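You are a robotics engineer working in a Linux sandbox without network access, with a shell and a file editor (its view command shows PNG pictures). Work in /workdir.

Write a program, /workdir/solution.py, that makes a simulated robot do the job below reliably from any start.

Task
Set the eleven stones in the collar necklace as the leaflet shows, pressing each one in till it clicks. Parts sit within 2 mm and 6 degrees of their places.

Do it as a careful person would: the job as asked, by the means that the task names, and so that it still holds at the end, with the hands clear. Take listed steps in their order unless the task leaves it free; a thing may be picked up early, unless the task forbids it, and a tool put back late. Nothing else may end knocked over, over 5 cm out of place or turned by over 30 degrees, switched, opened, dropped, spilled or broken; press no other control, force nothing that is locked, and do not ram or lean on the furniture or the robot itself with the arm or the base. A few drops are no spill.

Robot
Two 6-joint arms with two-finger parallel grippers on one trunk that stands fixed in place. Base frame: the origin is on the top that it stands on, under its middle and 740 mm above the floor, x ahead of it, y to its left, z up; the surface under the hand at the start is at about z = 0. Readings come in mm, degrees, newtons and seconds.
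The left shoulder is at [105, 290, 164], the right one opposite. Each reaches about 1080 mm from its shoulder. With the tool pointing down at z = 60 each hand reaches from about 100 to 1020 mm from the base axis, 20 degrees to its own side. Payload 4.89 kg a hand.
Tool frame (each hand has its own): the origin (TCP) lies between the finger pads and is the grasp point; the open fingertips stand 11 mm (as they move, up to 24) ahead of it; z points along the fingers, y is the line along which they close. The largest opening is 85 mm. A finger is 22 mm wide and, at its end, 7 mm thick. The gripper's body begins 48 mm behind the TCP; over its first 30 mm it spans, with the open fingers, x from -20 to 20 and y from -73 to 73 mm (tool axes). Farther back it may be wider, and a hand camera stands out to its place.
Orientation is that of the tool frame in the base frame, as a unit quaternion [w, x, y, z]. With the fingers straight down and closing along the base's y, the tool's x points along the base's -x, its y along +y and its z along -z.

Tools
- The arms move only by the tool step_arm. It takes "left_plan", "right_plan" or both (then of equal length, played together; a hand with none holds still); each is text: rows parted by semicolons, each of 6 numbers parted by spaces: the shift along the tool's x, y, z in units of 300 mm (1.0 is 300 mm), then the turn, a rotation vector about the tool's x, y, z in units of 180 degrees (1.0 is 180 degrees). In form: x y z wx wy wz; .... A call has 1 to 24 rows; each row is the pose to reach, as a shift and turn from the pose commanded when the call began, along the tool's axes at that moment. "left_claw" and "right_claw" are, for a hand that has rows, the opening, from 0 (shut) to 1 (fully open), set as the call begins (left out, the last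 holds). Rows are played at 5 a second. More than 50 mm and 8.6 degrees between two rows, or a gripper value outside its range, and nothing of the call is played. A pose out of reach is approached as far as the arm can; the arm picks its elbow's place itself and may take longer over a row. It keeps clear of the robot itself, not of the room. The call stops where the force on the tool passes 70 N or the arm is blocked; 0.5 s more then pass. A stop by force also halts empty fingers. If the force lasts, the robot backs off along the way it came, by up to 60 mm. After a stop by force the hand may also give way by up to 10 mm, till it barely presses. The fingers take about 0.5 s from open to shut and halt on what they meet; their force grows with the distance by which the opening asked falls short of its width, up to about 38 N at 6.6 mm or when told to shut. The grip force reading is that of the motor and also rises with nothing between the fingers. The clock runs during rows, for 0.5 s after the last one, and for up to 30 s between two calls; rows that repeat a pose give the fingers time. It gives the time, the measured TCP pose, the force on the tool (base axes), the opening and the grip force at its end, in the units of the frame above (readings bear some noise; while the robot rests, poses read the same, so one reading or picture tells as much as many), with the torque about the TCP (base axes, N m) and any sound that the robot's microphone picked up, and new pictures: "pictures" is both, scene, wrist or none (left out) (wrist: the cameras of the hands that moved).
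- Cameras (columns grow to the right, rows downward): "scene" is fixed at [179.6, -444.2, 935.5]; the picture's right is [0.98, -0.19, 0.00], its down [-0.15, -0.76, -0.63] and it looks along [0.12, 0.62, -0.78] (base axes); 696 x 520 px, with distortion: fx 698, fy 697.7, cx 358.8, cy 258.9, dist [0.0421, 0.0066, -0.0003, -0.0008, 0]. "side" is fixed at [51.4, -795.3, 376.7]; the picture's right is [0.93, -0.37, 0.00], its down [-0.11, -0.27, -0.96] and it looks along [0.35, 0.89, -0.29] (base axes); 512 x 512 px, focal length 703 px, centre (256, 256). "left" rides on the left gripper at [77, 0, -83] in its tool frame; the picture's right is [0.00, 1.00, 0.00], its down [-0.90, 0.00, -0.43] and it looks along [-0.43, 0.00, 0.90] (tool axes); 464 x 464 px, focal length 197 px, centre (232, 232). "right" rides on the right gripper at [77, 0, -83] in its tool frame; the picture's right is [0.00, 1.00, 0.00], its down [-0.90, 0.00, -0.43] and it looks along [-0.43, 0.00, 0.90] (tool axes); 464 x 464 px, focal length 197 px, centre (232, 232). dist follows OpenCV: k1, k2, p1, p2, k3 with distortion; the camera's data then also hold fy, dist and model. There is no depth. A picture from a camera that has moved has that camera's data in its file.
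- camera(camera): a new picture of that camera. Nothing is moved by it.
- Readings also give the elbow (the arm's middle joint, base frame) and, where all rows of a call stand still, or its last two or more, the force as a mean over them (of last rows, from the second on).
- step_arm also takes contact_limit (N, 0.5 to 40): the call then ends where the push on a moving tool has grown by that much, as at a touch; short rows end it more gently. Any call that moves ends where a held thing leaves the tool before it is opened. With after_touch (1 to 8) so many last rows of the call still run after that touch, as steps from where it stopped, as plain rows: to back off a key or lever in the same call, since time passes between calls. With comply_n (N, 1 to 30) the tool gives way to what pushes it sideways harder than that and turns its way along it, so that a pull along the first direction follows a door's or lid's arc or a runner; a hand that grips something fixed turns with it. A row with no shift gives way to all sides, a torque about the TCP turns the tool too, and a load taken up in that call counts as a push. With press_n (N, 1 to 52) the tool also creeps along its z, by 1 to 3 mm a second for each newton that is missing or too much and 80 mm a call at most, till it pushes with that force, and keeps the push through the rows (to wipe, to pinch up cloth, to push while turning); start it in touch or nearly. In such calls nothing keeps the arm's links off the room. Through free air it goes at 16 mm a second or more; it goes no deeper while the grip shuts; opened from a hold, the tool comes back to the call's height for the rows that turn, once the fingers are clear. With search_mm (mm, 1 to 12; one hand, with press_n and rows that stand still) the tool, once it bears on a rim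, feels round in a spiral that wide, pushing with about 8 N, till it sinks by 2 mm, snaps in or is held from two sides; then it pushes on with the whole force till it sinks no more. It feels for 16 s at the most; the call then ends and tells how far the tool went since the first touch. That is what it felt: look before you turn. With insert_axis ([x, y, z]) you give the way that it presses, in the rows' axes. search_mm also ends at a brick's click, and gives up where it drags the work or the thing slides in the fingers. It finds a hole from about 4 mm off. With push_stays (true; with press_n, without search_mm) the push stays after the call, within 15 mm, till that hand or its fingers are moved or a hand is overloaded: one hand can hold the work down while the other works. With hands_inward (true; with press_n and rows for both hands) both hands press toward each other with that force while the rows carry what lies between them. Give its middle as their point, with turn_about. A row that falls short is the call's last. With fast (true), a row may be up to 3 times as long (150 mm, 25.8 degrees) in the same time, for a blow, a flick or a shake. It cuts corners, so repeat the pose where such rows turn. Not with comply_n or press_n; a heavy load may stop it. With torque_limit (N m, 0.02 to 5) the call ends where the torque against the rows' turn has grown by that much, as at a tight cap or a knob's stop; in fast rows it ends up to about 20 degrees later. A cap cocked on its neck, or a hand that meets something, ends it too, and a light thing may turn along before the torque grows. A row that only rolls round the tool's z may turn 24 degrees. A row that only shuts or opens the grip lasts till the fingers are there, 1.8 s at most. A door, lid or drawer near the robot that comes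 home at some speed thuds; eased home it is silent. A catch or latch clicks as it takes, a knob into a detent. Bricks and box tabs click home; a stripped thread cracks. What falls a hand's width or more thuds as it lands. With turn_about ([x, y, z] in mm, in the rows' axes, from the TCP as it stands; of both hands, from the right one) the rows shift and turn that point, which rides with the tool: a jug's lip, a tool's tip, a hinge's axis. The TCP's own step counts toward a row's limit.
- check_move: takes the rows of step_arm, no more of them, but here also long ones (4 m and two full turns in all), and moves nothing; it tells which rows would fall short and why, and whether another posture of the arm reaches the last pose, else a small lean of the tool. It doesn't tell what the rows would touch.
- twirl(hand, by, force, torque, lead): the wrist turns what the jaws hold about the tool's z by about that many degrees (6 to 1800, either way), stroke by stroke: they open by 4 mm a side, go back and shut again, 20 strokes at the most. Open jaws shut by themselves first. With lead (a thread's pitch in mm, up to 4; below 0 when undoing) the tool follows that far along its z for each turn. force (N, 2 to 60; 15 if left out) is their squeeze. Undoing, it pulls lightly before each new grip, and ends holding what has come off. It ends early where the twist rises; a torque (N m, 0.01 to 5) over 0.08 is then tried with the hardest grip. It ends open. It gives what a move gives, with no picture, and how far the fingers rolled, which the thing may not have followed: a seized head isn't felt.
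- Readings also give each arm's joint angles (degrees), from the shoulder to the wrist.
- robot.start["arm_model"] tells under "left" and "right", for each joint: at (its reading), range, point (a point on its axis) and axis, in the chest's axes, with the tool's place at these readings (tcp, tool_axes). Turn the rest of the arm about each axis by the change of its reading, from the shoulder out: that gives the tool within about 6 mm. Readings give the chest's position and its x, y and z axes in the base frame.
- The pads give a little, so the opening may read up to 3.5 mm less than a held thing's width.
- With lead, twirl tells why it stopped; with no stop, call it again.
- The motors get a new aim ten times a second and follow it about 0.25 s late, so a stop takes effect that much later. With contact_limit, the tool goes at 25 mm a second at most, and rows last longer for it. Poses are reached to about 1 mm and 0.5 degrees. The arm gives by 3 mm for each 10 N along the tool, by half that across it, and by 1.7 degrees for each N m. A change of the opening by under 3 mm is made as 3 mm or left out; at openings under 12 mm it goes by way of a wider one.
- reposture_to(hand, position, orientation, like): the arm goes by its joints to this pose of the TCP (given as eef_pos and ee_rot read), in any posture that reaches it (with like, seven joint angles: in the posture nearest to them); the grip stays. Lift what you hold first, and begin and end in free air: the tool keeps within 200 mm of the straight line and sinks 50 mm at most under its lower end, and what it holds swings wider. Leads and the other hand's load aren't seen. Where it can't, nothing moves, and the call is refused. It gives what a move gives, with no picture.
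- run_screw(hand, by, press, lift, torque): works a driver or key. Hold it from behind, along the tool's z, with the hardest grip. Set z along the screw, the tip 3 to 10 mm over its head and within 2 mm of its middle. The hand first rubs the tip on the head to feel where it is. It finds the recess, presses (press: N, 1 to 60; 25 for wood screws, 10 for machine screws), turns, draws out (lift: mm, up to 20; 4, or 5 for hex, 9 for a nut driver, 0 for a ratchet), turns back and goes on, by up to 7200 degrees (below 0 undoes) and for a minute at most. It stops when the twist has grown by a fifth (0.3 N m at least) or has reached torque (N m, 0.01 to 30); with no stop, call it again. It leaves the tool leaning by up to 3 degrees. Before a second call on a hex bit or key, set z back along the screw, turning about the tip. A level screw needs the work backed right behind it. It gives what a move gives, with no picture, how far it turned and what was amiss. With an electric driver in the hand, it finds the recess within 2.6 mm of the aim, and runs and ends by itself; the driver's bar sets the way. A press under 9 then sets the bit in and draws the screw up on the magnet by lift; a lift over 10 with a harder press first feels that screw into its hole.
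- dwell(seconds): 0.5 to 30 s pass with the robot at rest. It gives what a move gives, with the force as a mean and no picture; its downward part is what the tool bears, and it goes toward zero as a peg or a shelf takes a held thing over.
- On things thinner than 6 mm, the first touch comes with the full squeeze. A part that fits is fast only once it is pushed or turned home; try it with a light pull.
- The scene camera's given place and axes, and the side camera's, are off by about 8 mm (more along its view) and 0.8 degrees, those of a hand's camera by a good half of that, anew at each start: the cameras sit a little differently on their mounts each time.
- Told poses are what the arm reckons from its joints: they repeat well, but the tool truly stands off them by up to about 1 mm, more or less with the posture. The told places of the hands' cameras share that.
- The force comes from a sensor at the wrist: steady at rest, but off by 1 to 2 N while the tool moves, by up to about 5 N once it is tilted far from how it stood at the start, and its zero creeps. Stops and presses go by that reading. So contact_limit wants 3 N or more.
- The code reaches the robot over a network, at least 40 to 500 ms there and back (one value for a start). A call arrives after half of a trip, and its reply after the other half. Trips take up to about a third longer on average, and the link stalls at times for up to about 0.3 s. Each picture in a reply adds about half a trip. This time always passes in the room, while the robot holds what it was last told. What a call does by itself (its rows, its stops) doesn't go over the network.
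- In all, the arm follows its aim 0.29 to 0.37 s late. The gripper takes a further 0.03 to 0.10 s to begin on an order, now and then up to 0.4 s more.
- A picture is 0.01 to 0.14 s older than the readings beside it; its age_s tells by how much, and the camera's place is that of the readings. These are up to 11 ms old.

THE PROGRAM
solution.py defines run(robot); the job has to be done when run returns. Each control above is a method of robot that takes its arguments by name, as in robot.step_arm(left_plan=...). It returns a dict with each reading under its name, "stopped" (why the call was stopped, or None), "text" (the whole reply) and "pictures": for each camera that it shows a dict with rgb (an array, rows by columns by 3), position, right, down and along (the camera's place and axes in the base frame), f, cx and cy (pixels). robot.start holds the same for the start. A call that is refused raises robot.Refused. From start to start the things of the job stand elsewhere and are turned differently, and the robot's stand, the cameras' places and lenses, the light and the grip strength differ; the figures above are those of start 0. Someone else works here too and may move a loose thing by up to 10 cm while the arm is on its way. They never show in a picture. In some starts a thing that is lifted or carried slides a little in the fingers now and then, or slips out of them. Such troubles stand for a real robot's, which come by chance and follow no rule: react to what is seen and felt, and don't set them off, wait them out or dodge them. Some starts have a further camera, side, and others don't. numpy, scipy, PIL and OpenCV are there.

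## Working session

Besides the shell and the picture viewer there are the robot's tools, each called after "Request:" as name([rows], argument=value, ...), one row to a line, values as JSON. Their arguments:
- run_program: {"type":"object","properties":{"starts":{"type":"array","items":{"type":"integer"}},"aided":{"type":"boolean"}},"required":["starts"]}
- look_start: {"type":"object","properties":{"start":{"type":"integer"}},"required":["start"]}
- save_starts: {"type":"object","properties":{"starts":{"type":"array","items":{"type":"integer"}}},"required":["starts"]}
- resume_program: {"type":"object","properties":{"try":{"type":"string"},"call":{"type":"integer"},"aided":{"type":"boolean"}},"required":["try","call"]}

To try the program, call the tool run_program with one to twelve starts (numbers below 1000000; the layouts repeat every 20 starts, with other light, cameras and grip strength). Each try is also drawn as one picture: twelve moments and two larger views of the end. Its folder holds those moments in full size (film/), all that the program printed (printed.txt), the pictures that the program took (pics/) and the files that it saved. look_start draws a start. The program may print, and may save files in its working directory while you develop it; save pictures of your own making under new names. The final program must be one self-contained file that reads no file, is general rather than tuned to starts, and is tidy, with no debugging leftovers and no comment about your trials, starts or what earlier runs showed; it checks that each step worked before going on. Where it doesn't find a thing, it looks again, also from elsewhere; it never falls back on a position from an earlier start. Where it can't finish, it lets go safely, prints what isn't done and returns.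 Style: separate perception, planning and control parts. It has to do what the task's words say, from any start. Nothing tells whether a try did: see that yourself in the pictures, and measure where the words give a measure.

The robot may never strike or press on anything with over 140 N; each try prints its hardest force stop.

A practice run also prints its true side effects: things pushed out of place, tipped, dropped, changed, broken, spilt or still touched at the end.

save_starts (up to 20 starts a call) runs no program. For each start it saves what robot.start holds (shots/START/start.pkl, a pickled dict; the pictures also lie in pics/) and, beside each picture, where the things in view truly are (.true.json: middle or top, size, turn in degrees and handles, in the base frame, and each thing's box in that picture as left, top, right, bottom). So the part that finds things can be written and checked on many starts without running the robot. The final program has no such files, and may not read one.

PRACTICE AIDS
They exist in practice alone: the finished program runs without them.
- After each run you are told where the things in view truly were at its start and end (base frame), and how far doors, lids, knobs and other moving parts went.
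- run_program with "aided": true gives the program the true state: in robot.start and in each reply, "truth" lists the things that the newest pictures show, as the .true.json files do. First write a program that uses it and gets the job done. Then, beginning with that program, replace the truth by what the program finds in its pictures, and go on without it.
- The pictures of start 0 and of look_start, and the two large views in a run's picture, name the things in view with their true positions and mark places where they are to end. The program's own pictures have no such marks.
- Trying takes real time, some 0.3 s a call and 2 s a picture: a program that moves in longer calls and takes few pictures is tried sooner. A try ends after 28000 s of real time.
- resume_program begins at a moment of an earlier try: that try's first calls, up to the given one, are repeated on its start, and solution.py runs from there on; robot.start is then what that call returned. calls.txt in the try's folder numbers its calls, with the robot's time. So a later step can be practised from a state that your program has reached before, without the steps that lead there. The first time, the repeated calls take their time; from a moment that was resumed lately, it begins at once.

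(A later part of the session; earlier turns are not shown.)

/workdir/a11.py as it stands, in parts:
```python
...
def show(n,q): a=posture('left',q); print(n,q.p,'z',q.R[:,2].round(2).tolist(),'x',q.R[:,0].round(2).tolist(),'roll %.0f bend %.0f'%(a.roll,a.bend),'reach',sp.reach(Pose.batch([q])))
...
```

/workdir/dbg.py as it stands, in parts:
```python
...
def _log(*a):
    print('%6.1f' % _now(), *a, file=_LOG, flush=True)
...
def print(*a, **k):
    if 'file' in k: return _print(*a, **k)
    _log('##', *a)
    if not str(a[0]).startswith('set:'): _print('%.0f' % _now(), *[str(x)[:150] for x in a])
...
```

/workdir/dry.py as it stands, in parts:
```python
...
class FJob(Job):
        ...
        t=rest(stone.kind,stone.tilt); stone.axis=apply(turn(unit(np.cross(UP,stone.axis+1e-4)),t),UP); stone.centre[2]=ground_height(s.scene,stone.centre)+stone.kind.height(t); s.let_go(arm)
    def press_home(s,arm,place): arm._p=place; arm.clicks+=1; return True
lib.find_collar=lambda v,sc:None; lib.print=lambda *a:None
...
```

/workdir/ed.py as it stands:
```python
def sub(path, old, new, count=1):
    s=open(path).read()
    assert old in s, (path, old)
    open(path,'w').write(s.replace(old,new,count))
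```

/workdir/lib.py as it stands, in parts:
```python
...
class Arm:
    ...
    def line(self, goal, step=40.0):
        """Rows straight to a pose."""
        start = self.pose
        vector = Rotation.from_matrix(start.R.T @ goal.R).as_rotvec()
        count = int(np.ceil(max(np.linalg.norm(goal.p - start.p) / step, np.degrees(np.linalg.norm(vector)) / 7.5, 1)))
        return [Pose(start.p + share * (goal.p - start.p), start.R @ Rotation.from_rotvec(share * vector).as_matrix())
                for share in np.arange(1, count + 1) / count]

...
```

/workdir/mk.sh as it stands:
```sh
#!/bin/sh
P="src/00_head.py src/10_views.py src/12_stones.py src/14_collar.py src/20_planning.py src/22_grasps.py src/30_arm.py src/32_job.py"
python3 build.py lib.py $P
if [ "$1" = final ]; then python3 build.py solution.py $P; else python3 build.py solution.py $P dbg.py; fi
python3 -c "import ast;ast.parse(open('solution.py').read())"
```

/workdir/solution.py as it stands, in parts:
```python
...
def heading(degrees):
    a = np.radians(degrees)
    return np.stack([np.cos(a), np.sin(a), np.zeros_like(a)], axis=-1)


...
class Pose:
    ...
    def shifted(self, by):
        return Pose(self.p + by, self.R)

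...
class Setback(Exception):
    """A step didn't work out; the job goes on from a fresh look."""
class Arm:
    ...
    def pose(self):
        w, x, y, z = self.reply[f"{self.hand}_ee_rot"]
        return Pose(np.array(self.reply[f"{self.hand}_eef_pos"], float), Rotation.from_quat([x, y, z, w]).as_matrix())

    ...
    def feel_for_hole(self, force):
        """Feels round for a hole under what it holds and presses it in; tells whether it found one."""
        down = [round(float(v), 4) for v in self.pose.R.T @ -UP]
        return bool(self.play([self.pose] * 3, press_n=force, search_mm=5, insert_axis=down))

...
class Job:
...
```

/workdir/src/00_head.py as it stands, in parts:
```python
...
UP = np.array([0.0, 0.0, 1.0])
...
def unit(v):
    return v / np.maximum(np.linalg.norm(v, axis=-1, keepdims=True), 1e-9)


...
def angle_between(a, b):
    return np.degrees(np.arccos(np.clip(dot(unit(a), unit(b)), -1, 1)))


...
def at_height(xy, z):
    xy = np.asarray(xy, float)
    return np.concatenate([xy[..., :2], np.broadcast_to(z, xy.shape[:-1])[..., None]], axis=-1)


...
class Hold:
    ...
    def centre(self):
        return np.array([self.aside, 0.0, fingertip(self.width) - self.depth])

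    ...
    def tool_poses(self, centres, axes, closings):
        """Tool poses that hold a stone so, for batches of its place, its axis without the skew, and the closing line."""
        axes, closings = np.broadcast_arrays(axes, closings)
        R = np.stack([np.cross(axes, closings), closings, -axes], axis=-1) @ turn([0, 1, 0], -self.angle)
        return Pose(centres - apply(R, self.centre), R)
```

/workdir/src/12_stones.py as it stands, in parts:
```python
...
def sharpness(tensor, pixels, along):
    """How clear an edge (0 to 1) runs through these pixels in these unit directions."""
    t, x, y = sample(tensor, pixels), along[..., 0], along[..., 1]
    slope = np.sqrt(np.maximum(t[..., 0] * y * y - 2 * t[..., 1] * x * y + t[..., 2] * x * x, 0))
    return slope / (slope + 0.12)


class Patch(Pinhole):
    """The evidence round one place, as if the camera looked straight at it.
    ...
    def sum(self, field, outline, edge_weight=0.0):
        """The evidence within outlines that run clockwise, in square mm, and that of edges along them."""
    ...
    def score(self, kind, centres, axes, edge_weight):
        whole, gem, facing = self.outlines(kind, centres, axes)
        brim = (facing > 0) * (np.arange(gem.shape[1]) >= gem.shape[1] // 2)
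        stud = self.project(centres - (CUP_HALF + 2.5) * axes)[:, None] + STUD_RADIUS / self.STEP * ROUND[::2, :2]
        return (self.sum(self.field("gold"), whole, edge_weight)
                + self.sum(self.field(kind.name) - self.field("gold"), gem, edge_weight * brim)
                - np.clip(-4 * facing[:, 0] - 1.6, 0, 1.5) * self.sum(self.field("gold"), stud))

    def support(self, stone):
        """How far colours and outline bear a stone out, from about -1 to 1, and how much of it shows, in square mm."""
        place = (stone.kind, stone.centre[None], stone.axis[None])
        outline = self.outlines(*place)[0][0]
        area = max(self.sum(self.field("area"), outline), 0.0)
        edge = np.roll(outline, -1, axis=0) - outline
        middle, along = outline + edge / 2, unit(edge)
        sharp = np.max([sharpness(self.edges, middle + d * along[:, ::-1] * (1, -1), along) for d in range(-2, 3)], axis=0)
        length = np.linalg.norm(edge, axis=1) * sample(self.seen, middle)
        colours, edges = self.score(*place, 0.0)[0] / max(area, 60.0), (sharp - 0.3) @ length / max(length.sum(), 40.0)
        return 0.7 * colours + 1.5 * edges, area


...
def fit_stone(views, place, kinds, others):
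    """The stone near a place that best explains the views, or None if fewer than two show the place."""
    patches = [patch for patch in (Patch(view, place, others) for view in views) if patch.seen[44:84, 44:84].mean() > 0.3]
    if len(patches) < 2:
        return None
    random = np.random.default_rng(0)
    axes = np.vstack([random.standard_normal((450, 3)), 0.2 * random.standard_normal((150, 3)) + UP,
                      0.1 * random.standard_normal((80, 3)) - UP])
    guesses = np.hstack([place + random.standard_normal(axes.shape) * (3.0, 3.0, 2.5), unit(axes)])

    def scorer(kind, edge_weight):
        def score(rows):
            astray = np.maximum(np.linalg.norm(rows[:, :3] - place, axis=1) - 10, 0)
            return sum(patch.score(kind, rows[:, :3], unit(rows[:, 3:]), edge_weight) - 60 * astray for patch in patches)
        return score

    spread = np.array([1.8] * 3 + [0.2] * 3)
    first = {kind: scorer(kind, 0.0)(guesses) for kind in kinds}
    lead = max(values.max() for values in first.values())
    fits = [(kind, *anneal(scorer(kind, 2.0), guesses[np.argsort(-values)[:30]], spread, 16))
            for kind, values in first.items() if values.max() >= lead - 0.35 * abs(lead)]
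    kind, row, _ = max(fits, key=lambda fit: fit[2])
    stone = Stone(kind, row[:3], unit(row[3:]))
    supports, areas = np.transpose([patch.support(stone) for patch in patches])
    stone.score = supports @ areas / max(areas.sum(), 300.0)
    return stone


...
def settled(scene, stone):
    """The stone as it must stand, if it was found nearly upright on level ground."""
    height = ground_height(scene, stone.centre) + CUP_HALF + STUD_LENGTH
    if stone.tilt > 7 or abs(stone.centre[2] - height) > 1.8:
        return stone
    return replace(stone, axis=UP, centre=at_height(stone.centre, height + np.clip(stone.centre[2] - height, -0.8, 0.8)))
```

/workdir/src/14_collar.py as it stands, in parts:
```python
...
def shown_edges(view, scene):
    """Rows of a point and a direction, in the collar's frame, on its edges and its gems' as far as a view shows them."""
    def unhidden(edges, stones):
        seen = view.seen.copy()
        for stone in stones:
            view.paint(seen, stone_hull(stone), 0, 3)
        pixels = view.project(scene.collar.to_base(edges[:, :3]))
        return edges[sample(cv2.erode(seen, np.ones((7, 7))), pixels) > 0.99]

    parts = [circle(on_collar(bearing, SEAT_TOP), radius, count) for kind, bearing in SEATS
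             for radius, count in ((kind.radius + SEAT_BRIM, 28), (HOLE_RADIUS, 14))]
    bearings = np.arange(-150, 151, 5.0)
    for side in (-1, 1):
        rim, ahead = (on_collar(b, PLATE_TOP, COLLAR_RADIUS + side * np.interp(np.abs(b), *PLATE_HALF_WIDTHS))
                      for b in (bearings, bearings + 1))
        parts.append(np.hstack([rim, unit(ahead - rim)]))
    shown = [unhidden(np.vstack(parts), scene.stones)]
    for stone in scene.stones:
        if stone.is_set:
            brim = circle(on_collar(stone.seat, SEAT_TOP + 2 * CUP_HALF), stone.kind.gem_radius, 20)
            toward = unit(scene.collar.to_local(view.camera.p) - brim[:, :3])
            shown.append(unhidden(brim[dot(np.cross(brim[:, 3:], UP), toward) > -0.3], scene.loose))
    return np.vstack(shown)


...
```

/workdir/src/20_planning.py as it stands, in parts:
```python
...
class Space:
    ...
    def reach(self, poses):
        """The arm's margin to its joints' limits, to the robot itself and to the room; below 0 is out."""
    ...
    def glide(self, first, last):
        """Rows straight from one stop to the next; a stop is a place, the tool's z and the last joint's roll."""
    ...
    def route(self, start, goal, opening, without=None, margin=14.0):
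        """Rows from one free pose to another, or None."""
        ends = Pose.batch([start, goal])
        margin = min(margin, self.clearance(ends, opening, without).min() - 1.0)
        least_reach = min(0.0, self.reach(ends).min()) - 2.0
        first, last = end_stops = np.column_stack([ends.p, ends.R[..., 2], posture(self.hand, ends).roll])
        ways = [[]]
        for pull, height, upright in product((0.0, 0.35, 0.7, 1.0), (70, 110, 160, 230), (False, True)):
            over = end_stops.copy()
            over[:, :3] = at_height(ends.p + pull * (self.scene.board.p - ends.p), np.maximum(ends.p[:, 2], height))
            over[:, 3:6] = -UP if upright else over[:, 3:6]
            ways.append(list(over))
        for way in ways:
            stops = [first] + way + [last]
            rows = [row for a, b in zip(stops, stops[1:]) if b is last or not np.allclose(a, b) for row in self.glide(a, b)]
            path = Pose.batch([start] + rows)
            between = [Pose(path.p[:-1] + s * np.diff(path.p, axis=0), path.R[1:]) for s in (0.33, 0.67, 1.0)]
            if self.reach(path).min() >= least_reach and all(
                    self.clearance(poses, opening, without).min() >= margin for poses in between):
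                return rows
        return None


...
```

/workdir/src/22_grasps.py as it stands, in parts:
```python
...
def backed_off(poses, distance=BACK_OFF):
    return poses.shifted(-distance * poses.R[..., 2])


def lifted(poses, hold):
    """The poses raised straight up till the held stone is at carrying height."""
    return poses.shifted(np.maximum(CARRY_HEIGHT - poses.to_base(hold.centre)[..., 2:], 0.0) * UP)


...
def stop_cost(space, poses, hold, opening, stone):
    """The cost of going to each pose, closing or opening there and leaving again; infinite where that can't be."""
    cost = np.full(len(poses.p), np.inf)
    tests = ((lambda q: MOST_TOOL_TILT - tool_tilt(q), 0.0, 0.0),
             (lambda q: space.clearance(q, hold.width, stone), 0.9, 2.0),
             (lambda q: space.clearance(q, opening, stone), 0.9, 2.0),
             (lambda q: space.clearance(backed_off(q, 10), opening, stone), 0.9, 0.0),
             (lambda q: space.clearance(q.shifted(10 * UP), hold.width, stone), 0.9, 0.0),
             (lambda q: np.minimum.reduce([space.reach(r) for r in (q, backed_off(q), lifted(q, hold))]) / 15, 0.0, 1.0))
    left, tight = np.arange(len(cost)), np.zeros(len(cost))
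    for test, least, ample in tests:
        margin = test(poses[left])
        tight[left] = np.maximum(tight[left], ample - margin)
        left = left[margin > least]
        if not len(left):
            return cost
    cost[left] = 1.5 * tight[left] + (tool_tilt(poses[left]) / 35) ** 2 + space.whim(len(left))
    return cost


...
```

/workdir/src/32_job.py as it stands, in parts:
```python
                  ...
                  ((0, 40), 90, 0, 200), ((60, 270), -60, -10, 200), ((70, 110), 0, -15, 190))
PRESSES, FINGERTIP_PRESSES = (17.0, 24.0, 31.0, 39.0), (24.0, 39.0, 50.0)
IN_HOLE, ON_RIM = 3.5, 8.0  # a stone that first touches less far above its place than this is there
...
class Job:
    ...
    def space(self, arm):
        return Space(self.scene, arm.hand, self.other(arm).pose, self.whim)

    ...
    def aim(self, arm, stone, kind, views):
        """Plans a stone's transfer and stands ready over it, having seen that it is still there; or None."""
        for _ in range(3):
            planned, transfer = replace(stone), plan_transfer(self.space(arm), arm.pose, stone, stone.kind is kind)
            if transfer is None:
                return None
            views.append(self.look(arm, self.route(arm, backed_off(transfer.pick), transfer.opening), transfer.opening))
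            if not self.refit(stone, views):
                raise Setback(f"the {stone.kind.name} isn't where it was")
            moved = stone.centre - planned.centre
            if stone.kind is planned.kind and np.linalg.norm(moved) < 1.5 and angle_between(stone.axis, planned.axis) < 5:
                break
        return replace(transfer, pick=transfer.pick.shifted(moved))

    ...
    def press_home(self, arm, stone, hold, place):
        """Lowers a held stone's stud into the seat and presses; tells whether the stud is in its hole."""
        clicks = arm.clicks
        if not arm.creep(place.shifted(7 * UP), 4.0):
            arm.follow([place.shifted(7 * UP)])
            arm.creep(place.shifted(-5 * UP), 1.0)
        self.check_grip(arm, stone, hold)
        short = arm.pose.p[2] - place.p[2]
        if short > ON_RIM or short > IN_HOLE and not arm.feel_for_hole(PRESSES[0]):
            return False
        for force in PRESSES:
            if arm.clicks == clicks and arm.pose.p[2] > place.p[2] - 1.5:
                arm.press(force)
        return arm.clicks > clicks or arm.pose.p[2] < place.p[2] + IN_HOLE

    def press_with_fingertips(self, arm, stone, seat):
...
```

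```bash
cd /workdir && python3 - <<'E'
from ed import sub
sub('src/00_head.py','''"""Tool poses that hold a stone so, for batches of its place, its axis without the skew, and the closing line."""''','''"""Tool poses that hold a stone so, for batches of its place, its unskewed axis and the closing line."""''')
S='src/12_stones.py'
sub(S,'''        sharp = np.max([sharpness(self.edges, middle + d * along[:, ::-1] * (1, -1), along) for d in range(-2, 3)], axis=0)
''','''        across = along[:, ::-1] * (1, -1)
        sharp = np.max([sharpness(self.edges, middle + d * across, along) for d in range(-2, 3)], axis=0)
''')
sub(S,'''    patches = [patch for patch in (Patch(view, place, others) for view in views) if patch.seen[44:84, 44:84].mean() > 0.3]
''','''    patches = [Patch(view, place, others) for view in views]
    patches = [patch for patch in patches if patch.seen[44:84, 44:84].mean() > 0.3]
''')
sub(S,'''            return sum(patch.score(kind, rows[:, :3], unit(rows[:, 3:]), edge_weight) - 60 * astray for patch in patches)
''','''            centres, axes = rows[:, :3], unit(rows[:, 3:])
            return sum(patch.score(kind, centres, axes, edge_weight) - 60 * astray for patch in patches)
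''')
sub(S,'''    return replace(stone, axis=UP, centre=at_height(stone.centre, height + np.clip(stone.centre[2] - height, -0.8, 0.8)))
''','''    return replace(stone, axis=UP, centre=at_height(stone.centre, np.clip(stone.centre[2], height - 0.8, height + 0.8)))
''')
sub('src/14_collar.py','''"""Rows of a point and a direction, in the collar's frame, on its edges and its gems' as far as a view shows them."""''','''"""Rows of a point and a direction, in the collar's frame, on those of its edges and its gems' that show."""''')
sub('src/20_planning.py','''            rows = [row for a, b in zip(stops, stops[1:]) if b is last or not np.allclose(a, b) for row in self.glide(a, b)]
''','''            legs = [(a, b) for a, b in zip(stops, stops[1:]) if b is last or not np.allclose(a, b)]
            rows = [row for leg in legs for row in self.glide(*leg)]
''')
sub('src/22_grasps.py','''             (lambda q: np.minimum.reduce([space.reach(r) for r in (q, backed_off(q), lifted(q, hold))]) / 15, 0.0, 1.0))
''','''             (lambda q: np.min([space.reach(r) for r in (q, backed_off(q), lifted(q, hold))], axis=0) / 15, 0.0, 1.0))
''')
sub('src/32_job.py','''            moved = stone.centre - planned.centre
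            if stone.kind is planned.kind and np.linalg.norm(moved) < 1.5 and angle_between(stone.axis, planned.axis) < 5:
''','''            moved, turned = stone.centre - planned.centre, angle_between(stone.axis, planned.axis)
            if stone.kind is planned.kind and np.linalg.norm(moved) < 1.5 and turned < 5:
''')
sub('dry.py','def press_home(s,arm,place)','def press_home(s,arm,stone,hold,place)')
E
./mk.sh; awk 'length>120{print FILENAME": "FNR": "length}' src/*.py
(timeout 560 python3 dry.py 100 125 0.5 > tmp/dry_a.txt 2>&1 &) ; timeout 560 python3 dry.py 200 240 0.2 > tmp/dry_b.txt 2>&1; cat tmp/dry_a.txt tmp/dry_b.txt | awk 'NF>7' | cut -c1-260; wc -l tmp/dry_a.txt tmp/dry_b.txt
```

```text
  15 tmp/dry_a.txt
  23 tmp/dry_b.txt
  38 total
```

```bash
cd /workdir && ./mk.sh && cat >> solution.py <<'E'
_fc = find_collar; _st8 = dict(armed=False, done=False)
def find_collar(views, scene):
    if _st8['armed'] and len(views) > 3:
        _st8['armed'] = False; return None
    return _fc(views, scene)
_adv = Job.advance
def _adv2(self, kind):
    if kind.name == 'lapis' and not _st8['done']:
        _st8.update(armed=True, done=True); raise Setback('forced')
    return _adv(self, kind)
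Job.advance = _adv2
E
```

```text
(no output)
```

Request:
run_program(starts=[1,9], aided=true)

```text
start 1: the program ran to its end; ended at 755 s after 287 calls; force stops 0; side effects: none; picture: runs/018_start1/film.png
truly, at the start (base frame, mm): carnelian stone middle [356.0, 207.0, 9.0], turned 1.0 degrees; turquoise stone middle [247.0, -339.0, 9.0], turned 173.0 degrees; turquoise stone middle [456.0, 212.0, 9.0], turned -54.0 degrees; moonstone stone middle [239.0, 154.0, 20.0], turned -144.0 degrees; moonstone stone middle [251.0, -122.0, 20.0], turned -82.0 degrees; lapis stone middle [414.0, -339.0, 8.0], turned -129.0 degrees; lapis stone middle [301.0, 47.0, 20.0], turned -40.0 degrees; amber stone middle [220.0, 69.0, 9.0], turned 91.0 degrees; amber stone middle [292.0, -181.0, 20.0], turned 73.0 degrees; jade stone middle [215.0, -56.0, 8.0], turned 67.0 degrees; jade stone middle [455.0, -179.0, 20.0], turned -112.0 degrees; collar necklace leaflet middle [615.0, -6.0, 133.0], turned -85.0 degrees; setting board middle [355.0, -65.0, 10.0], turned -90.0 degrees; collar necklace middle [357.0, -65.0, 16.0], turned -90.0 degrees
truly, at the end (base frame, mm): carnelian stone middle [290.0, -66.0, 23.0], turned 2.0 degrees; turquoise stone middle [298.0, -100.0, 23.0], turned -156.0 degrees; turquoise stone middle [297.0, -32.0, 23.0], turned -103.0 degrees; moonstone stone middle [316.0, -6.0, 23.0], turned -123.0 degrees; moonstone stone middle [318.0, -125.0, 23.0], turned -72.0 degrees; lapis stone middle [345.0, -139.0, 22.0], turned -175.0 degrees; lapis stone middle [341.0, 9.0, 22.0], turned 42.0 degrees; amber stone middle [372.0, -143.0, 22.0], turned -157.0 degrees; amber stone middle [369.0, 13.0, 22.0], turned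 129.0 degrees; jade stone middle [394.0, 9.0, 22.0], turned 66.0 degrees; jade stone middle [397.0, -137.0, 22.0], turned -112.0 degrees
274 forced
322 the collar isn't found
755 all eleven stones are set
t 755 calls 287 views 113 turns 4 cpu 58

start 9: the program ran to its end; ended at 901 s after 344 calls; force stops 0; side effects: none; picture: runs/018_start9/film.png
truly, at the start (base frame, mm): carnelian stone middle [317.0, 240.0, 9.0], turned 144.0 degrees; turquoise stone middle [391.0, -317.0, 21.0], turned 12.0 degrees; turquoise stone middle [283.0, -139.0, 21.0], turned -102.0 degrees; moonstone stone middle [188.0, 84.0, 8.0], turned -99.0 degrees; moonstone stone middle [465.0, -276.0, 20.0], turned -86.0 degrees; lapis stone middle [474.0, -327.0, 10.0], turned 33.0 degrees; lapis stone middle [206.0, 24.0, 8.0], turned 9.0 degrees; amber stone middle [353.0, 187.0, 20.0], turned 140.0 degrees; amber stone middle [252.0, -38.0, 20.0], turned 173.0 degrees; jade stone middle [499.0, -160.0, 8.0], turned 128.0 degrees; jade stone middle [422.0, 219.0, 8.0], turned -171.0 degrees; collar necklace leaflet middle [603.0, -45.0, 133.0], turned -90.0 degrees; setting board middle [355.0, -65.0, 10.0], turned -90.0 degrees; collar necklace middle [357.0, -65.0, 16.0], turned -90.0 degrees
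truly, at the end (base frame, mm): carnelian stone middle [291.0, -71.0, 23.0], turned 117.0 degrees; turquoise stone middle [300.0, -105.0, 23.0], turned 43.0 degrees; turquoise stone middle [298.0, -37.0, 23.0], turned -81.0 degrees; moonstone stone middle [320.0, -130.0, 23.0], turned -68.0 degrees; moonstone stone middle [317.0, -11.0, 23.0], turned -94.0 degrees; lapis stone middle [342.0, 4.0, 22.0], turned -100.0 degrees; lapis stone middle [346.0, -144.0, 22.0], turned 150.0 degrees; amber stone middle [370.0, 9.0, 22.0], turned 50.0 degrees; amber stone middle [374.0, -147.0, 22.0], turned -178.0 degrees; jade stone middle [399.0, -141.0, 22.0], turned -61.0 degrees; jade stone middle [395.0, 5.0, 22.0], turned 80.0 degrees; collar necklace leaflet middle [603.0, -45.0, 133.0], turned -90.0 degrees
231 forced
284 the collar isn't found
901 all eleven stones are set
t 901 calls 344 views 134 turns 8 cpu 87
```

```bash
cd /workdir && cat > a14.py <<'E'
import re,sys,glob
import numpy as np
for f in sorted(sum([glob.glob(f'runs/{a}*/log.txt') for a in sys.argv[1:]],[])):
    L=open(f).read().split('\n'); out=[]; tot=np.zeros(3); ev=[]
    for l in L:
        m=re.search(r'collar \(array\(\[(.*?)\]\), np.float64\((.*?)\)',l)
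        if m:
            d=np.array([float(x) for x in m.group(1).split(',')][:2]+[float(m.group(2))]); tot+=d
            if np.hypot(*d[:2])>1.3: out.append('%s %s after %s'%(l.split()[0],d,ev))
            ev=[]
        elif 'spiral' in l or 'lim None 17' in l: ev.append('search')
        elif '## set' in l: ev.append(l.split()[-1][:4])
        elif ' turn ' in l: ev.append('turn')
        elif '##' in l: ev.append('X')
    print(f.split('/')[1],tot.round(1),*out,sep=' | ')
E
python3 a14.py 017 018 015
```

```text
015_start100 | [ 1.4  1.2 -1.9] | 321.4 [1.2 1.  0.1] after ['lapi']
015_start101 | [ 1.4 -0.5  0.4]
015_start102 | [ 1.3 -0.3 -0.9]
015_start103 | [ 1.4  0.1 -0.5]
015_start104 | [ 1.2 -0.9 -0.1] | 303.5 [1.2 0.6 0.2] after ['moon']
015_start105 | [ 1.1 -0.   0.9]
015_start106 | [ 2.1 -0.9 -0.8] | 148.1 [1.3 0.1 0.4] after ['turq'] | 255.9 [-1.4  0.2  0.1] after ['moon'] | 354.7 [ 2.7 -1.7 -1.7] after ['search', 'ambe'] | 387.3 [-1.7  0.1 -0.1] after ['ambe'] | 421.4 [1.4 0.3 0.2] after ['jade']
015_start107 | [ 1.  -0.8  0.8]
015_start108 | [ 0.8 -1.3 -0.7]
015_start109 | [ 0.9 -0.3  0.9]
017_start110 | [0.4 0.1 0.3] | 296.9 [ 1.8 -1.2  0.1] after ['moon'] | 371.8 [-1.1  1.8 -0.4] after ['lapi', 'turn'] | 406.1 [ 1.1 -2.1  0.5] after ['lapi'] | 444.9 [-1.3  1.3  0.1] after ['ambe'] | 480.6 [ 0.9 -1.6 -0.1] after ['ambe'] | 519.8 [-0.9  1.6  0.2] after ['jade']
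017_start111 | [ 1.1 -1.  -0.7]
017_start112 | [ 0.7 -0.4 -1.2]
017_start113 | [ 0.2 -0.5  0.3] | 696.0 [-1.1 -0.9 -0.4] after ['jade']
017_start114 | [ 1.3  0.3 -1.3] | 326.4 [-1.1  1.4 -0.1] after ['lapi'] | 465.9 [ 0.6 -1.2  0.1] after ['ambe', 'turn', 'turn']
017_start115 | [-1.2 -3.3  1.3] | 507.1 [-2.6 -2.6  1.3] after ['search', 'jade']
017_start116 | [ 0.9 -0.1 -0.5]
017_start117 | [ 1.2  0.3 -1. ]
017_start118 | [ 0.8 -0.4  0.5] | 289.7 [-0.3 -2.   0.6] after ['moon']
017_start119 | [ 2.5 -2.  -0.2] | 129.2 [ 1.4 -0.7 -0.2] after ['turq'] | 262.6 [ 0.6 -1.3  0.3] after ['lapi'] | 299.5 [-0.9  1.1  0. ] after ['lapi'] | 479.2 [ 0.4 -2.1 -0.4] after ['search', 'jade', 'turn', 'turn']
018_start1 | [ 1.1 -0.2  1.7] | 190.2 [ 1.  -1.1 -0. ] after ['turq'] | 535.5 [-1.4  1.1 -0.6] after ['lapi', 'turn', 'turn']
018_start9 | [ 2.9 -3.9  0.7] | 77.6 [-1.3 -0.4 -0.3] after [] | 113.8 [1.8 0.5 0.1] after ['carn'] | 414.9 [-1.3  0.6 -0.3] after ['turn'] | 544.9 [ 2.9 -3.2 -0.2] after ['search', 'lapi', 'turn', 'turn'] | 579.3 [-2.3  0.5  1.1] after ['search', 'lapi'] | 691.0 [ 2.3 -0.4 -0.1] after ['ambe', 'turn', 'turn'] | 731.9 [-1.2 -2.  -0.7] after ['search', 'ambe'] | 879.6 [1.5 0.7 0.3] after ['jade', 'turn', 'turn', 'turn']
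```

```bash
cd /workdir && awk '$1>470 && $1<580' runs/018_start9/log.txt | grep -v refit | cut -c1-220; echo; awk '$1>465 && $1<508' runs/017_start115/log.txt | grep -v refit | cut -c1-220
```

```text
 470.5    #174 l lim None  err [ 0.1 -0.1 -0.8] z 25.3 F [1.7, -2.6, 0.7] w 19.9   
 476.8 hold (126.0 -6.0 2.0 0) 78 TRUE lapi [-0.2  0.4  0.2] t99
 479.3    #177 l lim 4.0  err [ 0.3 -0.1  0.3] z 43.9 F [-0.8, 1.4, 1.1] w 19.9   
 482.4    #178 l lim 4.0  err [-0.1  0.5  4.6] z 39.2 F [-1.0, 0.8, 0.6] w 19.9  the force on the tool changed by as much as  
 497.7 setting right 0.0s None
 497.7 turn right 3.7s hold (48.0 0.0 3.0 0) gap 10 tilts 39 24 end 24 cost 3.0 seat None
 508.9    #186 r lim 4.0  err [-0.  -0.1  0. ] z 41.6 F [-0.1, 1.3, -0.5] w 30.0   
 510.5    #187 r lim 4.0  err [ 0.2 -0.  -0.8] z 39.2 F [0.0, 1.0, 0.1] w 30.0   
 511.9    #188 r lim None  err [0.  0.  0.1] z 39.3 F [-0.2, 1.3, 0.0] w 19.5   
 516.6 hold (48.0 0.0 3.0 0) 83 TRUE lapi [-0.5 -0.6 -2.3] t27
 519.3    #191 r lim 4.0  err [-0.  -0.2  0.2] z 44.0 F [0.1, -0.4, -0.2] w 19.5   
 521.1    #192 r lim 4.0  err [-0.4  0.1  7.6] z 42.4 F [-0.1, -0.5, 0.7] w 19.5  the force on the tool changed by as much as  
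 531.9 setting right 0.1s hold (0.0 0.0 1.6 0) gap 10 tilts 26 0 end 0 cost 1.0 seat -71.6
 538.1    #199 r lim 4.0  err [-0.3 -0.6  0.8] z 44.6 F [-0.7, 0.8, -0.6] w 30.4   
 539.7    #200 r lim 4.0  err [-0.2  0.2  0.4] z 42.4 F [-0.3, 1.1, -0.3] w 30.4   
 541.2    #201 r lim None  err [ 0.2  0.1 -0.3] z 42.1 F [-0.4, 1.1, -0.2] w 19.5   
 544.9 hold (0.0 0.0 1.6 0) 88 TRUE lapi [-0.3 -0.5 -2.5] t0
 544.9 collar (array([ 2.9, -3.2,  0. ]), np.float64(-0.2))
 548.8    #205 r lim 4.0  err [-0.1  0.4 -0.3] z 51.7 F [0.1, 0.5, 0.0] w 19.5   
 551.5    #207 r lim 4.0  err [ 0.3  0.3 10.7] z 50.7 F [-0.2, 0.0, 0.3] w 19.5  the force on the tool changed by as much as  
 555.0    #208 r lim None 17.0 err [-0.5 -0.4 -3.7] z 47.0 F [-0.6, 0.4, 1.1] w 19.5 snap it sank and bears again, or is held from two [-0.6, -0.2, -3.5]
 555.0 home True [-0.2 -0.1  2. ] tool axes [ 0.2 -0.2 -2. ]
 555.0 ## set: lapis
 565.2 setting left 0.2s hold (0.0 2.5 1.6 0) gap 10 tilts 0 0 end 0 cost 2.2 seat 92.1
 571.5    #215 l lim 4.0  err [-0.3  0.1  0.4] z 45.2 F [0.3, 0.1, 0.6] w 28.5   
 573.2    #216 l lim 4.0  err [-0.2  0.1 -0.1] z 42.7 F [0.1, 0.1, 0.1] w 28.5   
 574.5    #217 l lim None  err [0. 0. 0.] z 42.7 F [0.3, 0.3, 0.8] w 17.9   
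 579.3 hold (0.0 2.5 1.6 0) 92 TRUE ambe [-0.5 -0.6 -0.4] t0
 579.3 collar (array([-2.3,  0.5,  0. ]), np.float64(1.1))

 466.9 hold (0.0 0.0 1.6 0) 69 
 466.9 collar (array([0.2, 0. , 0. ]), np.float64(0.1))
 470.5    #206 l lim 4.0  err [-0.1  0.4 -0.3] z 51.8 F [0.6, -0.5, -0.3] w 16.0   
 473.5    #208 l lim 4.0  err [1.  0.3 8.6] z 48.7 F [0.5, -0.1, -0.2] w 16.0  he force on the tool changed by as much as w 
 481.4    #209 l lim None 17.0 err [-1.9 -1.1 -3.2] z 45.5 F [0.5, 0.0, 0.9] w 16.0 snap t sank and bears again, or is held from two  [-1.9, -1.0, -1.1]
 481.4 home True [-0.9 -0.8  0.4] tool axes [ 1.2 -0.4 -0.4]
 481.4 ## set: jade
 490.4 setting left 1.5s hold (15.0 0.0 1.6 0) gap 10 tilts 15 15 end 0 cost 4.6 seat 111.1
 496.4    #215 l lim 4.0  err [0.1 0.7 0.1] z 31.4 F [1.2, -0.7, 0.8] w 26.4   
 497.9    #216 l lim 4.0  err [ 0.3 -0.5 -0. ] z 29.3 F [1.5, -0.6, 0.8] w 26.4   
 499.2    #217 l lim None  err [ 0.1 -0.1  0. ] z 29.3 F [1.5, -0.7, 0.9] w 15.6   
 507.1 hold (15.0 0.0 1.6 0) 73 
 507.1 collar (array([-2.6, -2.6,  0. ]), np.float64(1.3))
```

```bash
cd /workdir && cat a10.py; python3 - <<'E'
import re,glob
import numpy as np
H=[];S=[]
for f in sorted(glob.glob('/workdir/runs/01[2-8]*/log.txt')):
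    L=open(f).read().split('\n')
    for i,l in enumerate(L):
        if re.search(r'lim None 17',l):
            m=re.search(r'err \[(.*?)\]',L[i-1]); e=[float(x) for x in m.group(1).split()]
            j=i
            while ' home ' not in L[j] and j<len(L)-1: j+=1
            k=i
            while ' hold ' not in L[k] or 'setting' in L[k]: k-=1
            print(f.split('/')[3],'short %.1f'%(e[2]-5),'dt %.1f'%(float(l.split()[0])-float(L[i-1].split()[0])),'snap' in l,l[l.rfind('['):],'n',j-i,L[j][7:40],L[k][L[k].find('('):][:70])
        if re.search(r'lim 17',l) and 'lim 4.0' in L[i-1]:
            m=re.search(r'err \[(.*?)\]',L[i-1]); H.append(float(m.group(1).split()[2])-5)
print(len(H),np.percentile(H,[0,5,25,50,75,95,99,100]))
E
```

```text
import re,glob,sys,numpy as np
rows=[]
for f in sorted(sum([glob.glob(f'runs/{a}_*/log.txt') for a in sys.argv[1:]],[])):
    z=0;L=open(f).read().split('\n')
    for i,l in enumerate(L):
        m=re.search(r'collar \(array\(\[(.*?)\]',l)
        if m: z=float(m.group(1).split(',')[2])
        if ' home ' in l:
            j=i-1
            while 'lim 4.0' not in L[j]: j-=1
            e=[float(v) for v in re.search(r'err \[(.*?)\]',L[j]).group(1).split()]
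            srch=any('None 17' in x for x in L[j:i])
            presses=[re.search(r'lim (\S+)',x).group(1) for x in L[j+1:i]]
            rows.append((z,e[2]-5,srch))
            if srch or e[2]-5>3.2 or len(presses)>2 or 'True' not in l: print(f[5:-8],l[:40],z,round(e[2]-5,1),presses)
a=np.array(rows); ok=a[:,1]<4; A=a[ok]
print(len(a),'searches',a[:,2].sum(),'short',A[:,1].mean(),A[:,1].std(),'uncorrected',(A[:,1]+A[:,0]).mean(),(A[:,1]+A[:,0]).std(),'slope on z/2',np.polyfit(A[:,0],A[:,1]+A[:,0],1))
print(np.percentile(A[:,1]+A[:,0],[0,5,50,95,100]))
012_start12 short 3.6 dt 7.0 False [-2.2, 2.2, 0.1] n 2 home True [-1.8  2.   2.2] tool a (0.0 0.0 1.6) -> (-0.0 -0.0 -0.1) 0.43 21 TRUE turq [-0.6  0.1 -1.3] t
012_start2 short 4.3 dt 6.8 False [-1.2, -2.4, 0.2] n 2 home True [-1.7 -1.5  2.1] tool a (10.0 0.0 1.6) -> (12.8 0.0 1.6) 0.57 62 TRUE lapi [-0.4  0.1 -0.4] t1
012_start3 short 5.3 dt 5.0 True [0.3, 2.1, 4.3] n 1 home True [0.2 2.3 8.6] tool axes (0.0 0.0 1.6) -> (-0.0 0.8 0.8) 0.34 60 TRUE jade [ 0.  -0.4 -3.6] t0
012_start5 short 4.6 dt 3.4 True [-0.7, -0.2, -3.6] n 1 home True [-0.2  0.1  0.8] tool a (0.0 0.0 1.6) -> (-0.3 -0.1 1.6) 0.62 66 TRUE ambe [ 0.  -0.3 -1. ] t2
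012_start8 short 4.1 dt 4.2 True [-0.4, 0.2, -4.1] n 1 home True [-0.1  0.1  0.2] tool a (0.0 -2.5 1.6) -> (-7.8 -2.5 1.6) 0.62 18 TRUE carn [ 0.7 -0.5  0.5] t
014_start14 short 3.7 dt 7.4 True [-0.6, -1.6, -1.5] n 1 home True [-1.  -1.8 -0.1] tool a (0.0 2.5 1.6) 77 TRUE jade [ 0.1 -0.9 -0.5] t3
014_start15 short 3.5 dt 6.4 True [-1.7, -1.7, -1.0] n 1 home True [-1.6 -0.9  0.5] tool a (0.0 0.0 1.6) 17 TRUE carn [-0.2  0.2 -0. ] t0
014_start15 short 4.3 dt 7.9 True [-1.6, -2.4, -1.9] n 1 home True [-1.7 -2.2  2.1] tool a (0.0 -2.5 1.6) 62 TRUE ambe [0.5 0.  0.1] t4
014_start15 short 4.7 dt 4.1 True [-1.2, -1.4, -4.2] n 1 home True [-0.5 -1.8  0.4] tool a (0.0 0.0 1.6) 66 TRUE jade [ 0.3  0.1 -0.6] t0
014_start19 short 4.4 dt 3.1 True [-0.9, -0.5, -3.5] n 1 home True [-1.  -0.8  0.9] tool a (0.0 0.0 1.6) 50 TRUE ambe [ 0.2 -0.  -0.7] t1
014_start19 short 3.7 dt 7.0 True [-2.8, 0.2, -1.2] n 1 home True [-2.9  0.5  0.7] tool a (0.0 -2.5 1.6) 68 TRUE jade [-0.6  0.3 -1.3] t1
015_start106 short 3.5 dt 7.1 True [-1.8, -2.5, -1.1] n 1 home True [-1.7 -2.3  2. ] tool a (0.0 0.0 1.6) 45 
017_start115 short 3.6 dt 7.9 True [-1.9, -1.0, -1.1] n 1 home True [-0.9 -0.8  0.4] tool a (0.0 0.0 1.6 0) 69 
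017_start117 short 3.5 dt 2.9 True [-0.1, 0.2, -3.8] n 1 home True [ 0.4  0.6 -0.1] tool a (-10.0 0.0 1.6 0) 104 
017_start119 short 3.9 dt 6.2 True [0.6, -2.9, -1.2] n 1 home True [ 0.7 -2.9  0.5] tool a (0.0 0.0 1.6 0) 57 
018_start9 short 3.8 dt 6.7 True [1.5, -3.4, -1.3] n 1 home True [ 1.9 -3.4  1.9] tool a (0.0 0.0 1.6 0) 73 TRUE lapi [-0.7 -0.6 -1.9] t1
018_start9 short 5.7 dt 3.5 True [-0.6, -0.2, -3.5] n 1 home True [-0.2 -0.1  2. ] tool a (0.0 0.0 1.6 0) 88 TRUE lapi [-0.3 -0.5 -2.5] t0
018_start9 short 4.8 dt 7.1 False [-1.9, -2.4, 0.0] n 2 home True [-1.8 -2.   1.1] tool a (0.0 0.0 1.6 0) 107 TRUE ambe [-0.7 -0.4 -1.9] t1
422 [-0.5    0.6    1.1    1.5    1.975  2.7    3.2    3.5  ]
```

```bash
cd /workdir && python3 - <<'E'
import re,glob,collections
import numpy as np
D=[];C=collections.Counter()
for f in sorted(glob.glob('/workdir/runs/01[4-8]*/log.txt')):
    L=open(f).read().split('\n'); c=collections.Counter()
    for i,l in enumerate(L):
        m=re.search(r'lim (17|24|31|39)',l)
        if m:
            z=lambda s:float(re.search(r' z (\S+)',s).group(1))
            if 'snap' in l: c[m.group(1)]+=1
            elif ' z ' in L[i-1]: D.append((float(m.group(1)),z(l)-z(L[i-1]),float(re.search(r'F \[.*, (.*?)\]',l).group(1))))
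    C[tuple(sorted(c))]+=1
D=np.array(D); print(C)
for F in(17,24,31):
    d=D[D[:,0]==F]
    if len(d): print(F,len(d),np.percentile(d[:,1],[0,5,50,95,100]),np.percentile(d[:,2],[0,50,100]))
E
grep -n -B1 -A1 "lim 24" runs/017_start110/log.txt | head -12 | cut -c1-170
```

```text
Counter({('17', '24'): 23, ('17',): 6, (): 3})
17 47 [-1.1 -0.6 -0.1  0.   0.1] [0.3 1.6 4.1]
24 1 [-0.9 -0.9 -0.9 -0.9 -0.9] [0.6 0.6 0.6]
31 1 [-5.3 -5.3 -5.3 -5.3 -5.3] [28.4 28.4 28.4]
```

```bash
cd /workdir && python3 - <<'E'
from ed import sub
J='src/32_job.py'
sub(J,'''        """Lowers a held stone's stud into the seat and presses; tells whether the stud is in its hole."""
        clicks = arm.clicks
''','''        """Lowers a held stone's stud into the seat and presses; tells whether the stud is in its hole."""
        def short():
            return arm.pose.p[2] - place.p[2]

        def press(forces):
            for force in forces:
                if arm.clicks == clicks and short() > -1.5:
                    arm.press(force)

        clicks = arm.clicks
''')
sub(J,'''        short = arm.pose.p[2] - place.p[2]
        if short > ON_RIM or short > IN_HOLE and not arm.feel_for_hole(PRESSES[0]):
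            return False
        for force in PRESSES:
            if arm.clicks == clicks and arm.pose.p[2] > place.p[2] - 1.5:
                arm.press(force)
        return arm.clicks > clicks or arm.pose.p[2] < place.p[2] + IN_HOLE
''','''        if short() > ON_RIM:
            return False
        press(LIGHT_PRESSES)
        if arm.clicks == clicks and short() > IN_HOLE and not arm.feel_for_hole(LIGHT_PRESSES[-1]):
            return False
        press(FIRM_PRESSES)
        return arm.clicks > clicks or short() < IN_HOLE
''')
sub(J,'''PRESSES, FINGERTIP_PRESSES = (17.0, 24.0, 31.0, 39.0), (24.0, 39.0, 50.0)''','''LIGHT_PRESSES, FIRM_PRESSES, FINGERTIP_PRESSES = (17.0, 24.0), (31.0, 39.0), (24.0, 39.0, 50.0)''')
E
./mk.sh && cat >> solution.py <<'E'
_ph = Job.press_home; _rng = np.random.default_rng(5)
def _ph2(self, arm, stone, hold, place):
    off = heading(_rng.uniform(0, 360)) * _rng.uniform(1.5, 3.5); _log('offset', off)
    return _ph(self, arm, stone, hold, place.shifted(off))
Job.press_home = _ph2
E
```

```text
(no output)
```

Request:
run_program(starts=[12,15], aided=true)

```text
start 12: the program ran to its end; ended at 1123 s after 430 calls; force stops 0; side effects: none; picture: runs/019_start12/film.png
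truly, at the start (base frame, mm): carnelian stone middle [208.0, -159.0, 9.0], turned 1.0 degrees; turquoise stone middle [228.0, -221.0, 12.0], turned 57.0 degrees; turquoise stone middle [260.0, 220.0, 9.0], turned -112.0 degrees; moonstone stone middle [457.0, 77.0, 20.0], turned -48.0 degrees; moonstone stone middle [322.0, -367.0, 8.0], turned -179.0 degrees; lapis stone middle [385.0, -371.0, 8.0], turned -115.0 degrees; lapis stone middle [291.0, 63.0, 20.0], turned 88.0 degrees; amber stone middle [451.0, 187.0, 20.0], turned -146.0 degrees; amber stone middle [262.0, -5.0, 20.0], turned 86.0 degrees; jade stone middle [379.0, -311.0, 20.0], turned -34.0 degrees; jade stone middle [370.0, 200.0, 8.0], turned 157.0 degrees; collar necklace leaflet middle [603.0, -50.0, 133.0], turned -92.0 degrees; setting board middle [355.0, -65.0, 10.0], turned -90.0 degrees; collar necklace middle [357.0, -65.0, 16.0], turned -90.0 degrees
truly, at the end (base frame, mm): carnelian stone middle [290.0, -61.0, 23.0], turned -51.0 degrees; turquoise stone middle [296.0, -96.0, 23.0], turned -55.0 degrees; turquoise stone middle [299.0, -27.0, 23.0], turned -145.0 degrees; moonstone stone middle [320.0, -3.0, 23.0], turned -138.0 degrees; moonstone stone middle [314.0, -122.0, 23.0], turned 180.0 degrees; lapis stone middle [339.0, -138.0, 22.0], turned -27.0 degrees; lapis stone middle [347.0, 10.0, 22.0], turned -27.0 degrees; amber stone middle [374.0, 13.0, 22.0], turned 122.0 degrees; amber stone middle [367.0, -143.0, 22.0], turned 117.0 degrees; jade stone middle [392.0, -139.0, 22.0], turned 63.0 degrees; jade stone middle [399.0, 6.0, 22.0], turned 138.0 degrees; collar necklace leaflet middle [603.0, -50.0, 133.0], turned -92.0 degrees
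403 the lapis slipped out of the fingers
468 the lapis isn't where it was
1123 all eleven stones are set
t 1123 calls 430 views 149 turns 4 cpu 68

start 15: the program ran to its end; ended at 840 s after 370 calls; force stops 0; side effects: none; picture: runs/019_start15/film.png
truly, at the start (base frame, mm): carnelian stone middle [321.0, -76.0, 21.0], turned -139.0 degrees; turquoise stone middle [448.0, -61.0, 21.0], turned -44.0 degrees; turquoise stone middle [400.0, 164.0, 21.0], turned -90.0 degrees; moonstone stone middle [381.0, 130.0, 20.0], turned 143.0 degrees; moonstone stone middle [186.0, -138.0, 8.0], turned 121.0 degrees; lapis stone middle [189.0, -91.0, 8.0], turned 101.0 degrees; lapis stone middle [204.0, 173.0, 8.0], turned -92.0 degrees; amber stone middle [213.0, 226.0, 8.0], turned -154.0 degrees; amber stone middle [482.0, -298.0, 8.0], turned -36.0 degrees; jade stone middle [239.0, 103.0, 20.0], turned 71.0 degrees; jade stone middle [238.0, 318.0, 8.0], turned -20.0 degrees; collar necklace leaflet middle [612.0, -18.0, 133.0], turned -93.0 degrees; window handle middle [779.0, -294.0, 587.0], turned to 0.0 degrees (shut 0.0, open 90.0); setting board middle [355.0, 35.0, 10.0], turned -90.0 degrees; collar necklace middle [357.0, 35.0, 16.0], turned -90.0 degrees
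truly, at the end (base frame, mm): carnelian stone middle [290.0, 33.0, 23.0], turned -117.0 degrees; turquoise stone middle [298.0, -1.0, 23.0], turned -34.0 degrees; turquoise stone middle [297.0, 67.0, 23.0], turned -104.0 degrees; moonstone stone middle [317.0, 92.0, 23.0], turned 67.0 degrees; moonstone stone middle [317.0, -26.0, 23.0], turned 152.0 degrees; lapis stone middle [344.0, -41.0, 22.0], turned 133.0 degrees; lapis stone middle [342.0, 107.0, 22.0], turned -139.0 degrees; amber stone middle [370.0, 111.0, 22.0], turned -124.0 degrees; amber stone middle [371.0, -45.0, 22.0], turned -153.0 degrees; jade stone middle [395.0, 106.0, 22.0], turned 27.0 degrees; jade stone middle [396.0, -39.0, 22.0], turned -150.0 degrees; window handle middle [779.0, -294.0, 587.0], turned to 0.0 degrees (shut 0.0, open 90.0)
truly, parts that move: window handle turns from 0 (shut) to 90 (open) degrees: 0 at the start, 0 to 0 on the way, 0 at the end
840 all eleven stones are set
t 840 calls 370 views 108 turns 6 cpu 76
```

```bash
cd /workdir && cat > a15.py <<'E'
import re,sys,glob
import numpy as np
for f in sorted(sum([glob.glob(f'runs/{a}*/log.txt') for a in sys.argv[1:]],[])):
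    L=open(f).read().split('\n'); print(f)
    for i,l in enumerate(L):
        if ' offset ' in l:
            o=np.array([float(x) for x in re.search(r'\[(.*?)\]',l).group(1).split()]); j=i+1; s=''
            while ' home ' not in L[j] and '##' not in L[j]:
                m=re.search(r'lim (\S+) (\S*) ?err \[(.*?)\] z (\S+)',L[j])
                if m:
                    z=float(m.group(4))
                    if m.group(1)=='4.0': z0=z-float(m.group(3).split()[2])+5; s='touch %.1f'%(z-z0)
                    else: s+=' %s:%.1f%s'%(m.group(1)[:2] if m.group(1)!='None' else 'S',z-z0,'*'*('snap' in L[j]))
                j+=1
            print('%5s off %.1f'%(l.split()[0],np.linalg.norm(o)),s,'|',L[j][7:40])
E
python3 a15.py 019
```

```text
runs/019_start12/log.txt
 79.4 off 3.1 touch 4.5 17:4.5 24:4.1 S:0.3* | home True [-1.3  3.   0.3] tool a
123.3 off 2.1 touch 3.4 17:0.3* | home True [ 1.4 -0.4  0.3] tool a
209.1 off 2.2 touch 4.1 17:4.1 24:3.6 S:-0.7* | home True [-2.  -0.6 -0.7] tool a
249.6 off 1.6 touch 2.6 17:-0.6* | home True [ 0.1  0.5 -0.6] tool a
289.0 off 3.5 touch 4.6 17:4.6 24:4.3 S:0.0* | home True [-2.8  0.3 -0. ] tool a
332.9 off 1.9 touch 3.6 17:3.5 24:2.8 31:-2.9 | home True [ 0.8 -1.4 -2.9] tool a
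372.1 off 3.5 touch 3.1 17:-0.7* | home True [ 1.7 -1.1 -0.7] tool a
632.4 off 3.2 touch 3.6 17:3.4 24:3.1 31:2.1 39:-2.8 | home True [ 0.2 -0.4 -2.8] tool a
673.1 off 2.5 touch 2.8 17:2.8 24:-1.0 31:-3.1 | home True [ 1.   0.4 -3.1] tool a
712.2 off 1.7 touch 0.0 17:-1.4* | home True [ 0.2  0.7 -1.4] tool a
748.0 off 2.0 touch 2.9 17:1.9 24:-0.9* | home True [ 0.6  0.5 -0.9] tool a
790.8 off 1.6 touch 3.2 17:3.2 24:2.9 31:-2.9 | home True [ 1.5  0.3 -2.8] tool a
856.2 off 3.2 touch 3.5 17:3.5 24:3.3 31:-2.8 | home True [ 1.4 -0.6 -2.8] tool a
894.5 off 3.3 touch 3.2 17:3.2 24:2.8 31:-2.8 | home True [ 1.2 -1.  -2.8] tool a
934.6 off 1.6 touch 5.0 17:4.9 24:1.2 31:-3.0 | home True [ 1.6 -1.2 -2.6] tool a
1028.2 off 1.5 touch 3.6 17:3.3 24:1.4 31:-2.8 | home True [ 0.9  0.9 -2.8] tool a
1100.7 off 2.4 touch 1.6 17:-0.4* | home True [ 0.1 -0.  -0.4] tool a
runs/019_start15/log.txt
 65.8 off 3.1 touch 3.8 17:3.7 24:-2.2 | home True [ 0.   2.2 -2. ] tool a
121.2 off 2.1 touch 3.2 17:-0.4* | home True [ 0.8  0.4 -0.4] tool a
155.6 off 2.2 touch 3.2 17:3.2 24:-2.5* | home True [-0.2 -0.1 -2.5] tool a
191.3 off 1.6 touch 2.7 17:1.5* | home True [0.1 0.1 1.5] tool axes
227.4 off 3.5 touch 3.1 17:2.7 24:1.7 31:-3.7 | home True [ 0.9  0.5 -2.8] tool a
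261.0 off 1.9 touch 3.7 17:3.7 24:2.1 31:-3.8 | home True [-0.  -0.2 -3.6] tool a
294.8 off 3.5 touch 2.5 17:2.5 24:1.6 31:-3.4 | home True [ 0.1  0.2 -3.4] tool a
326.7 off 3.2 touch 3.4 17:3.3 24:2.0 31:-3.5 | home True [ 0.4 -0.6 -3.3] tool a
377.4 off 2.5 touch 3.4 17:3.4 24:-3.5 | home True [ 0.5  0.  -3.5] tool a
428.4 off 1.7 touch 3.2 17:0.4* | home True [0.7 0.9 0.4] tool axes
464.6 off 2.0 touch 0.8 17:-0.9* | home True [ 0.6  0.1 -0.9] tool a
583.8 off 1.6 touch 2.4 17:2.2 24:-3.6 | home True [ 0.8 -0.5 -3.6] tool a
641.2 off 3.2 touch 3.4 17:2.9 24:-3.8 | home True [ 0.6 -0.1 -3.8] tool a
676.2 off 3.3 touch 3.4 17:2.9 24:-2.9 | home True [-0.5  0.  -2.8] tool a
782.9 off 1.6 touch 2.7 17:2.2 24:-1.5* | home True [-0.8  0.5 -1.5] tool a
817.9 off 1.5 touch 2.2 17:-1.2* | home True [ 1.   1.4 -1.2] tool a
```

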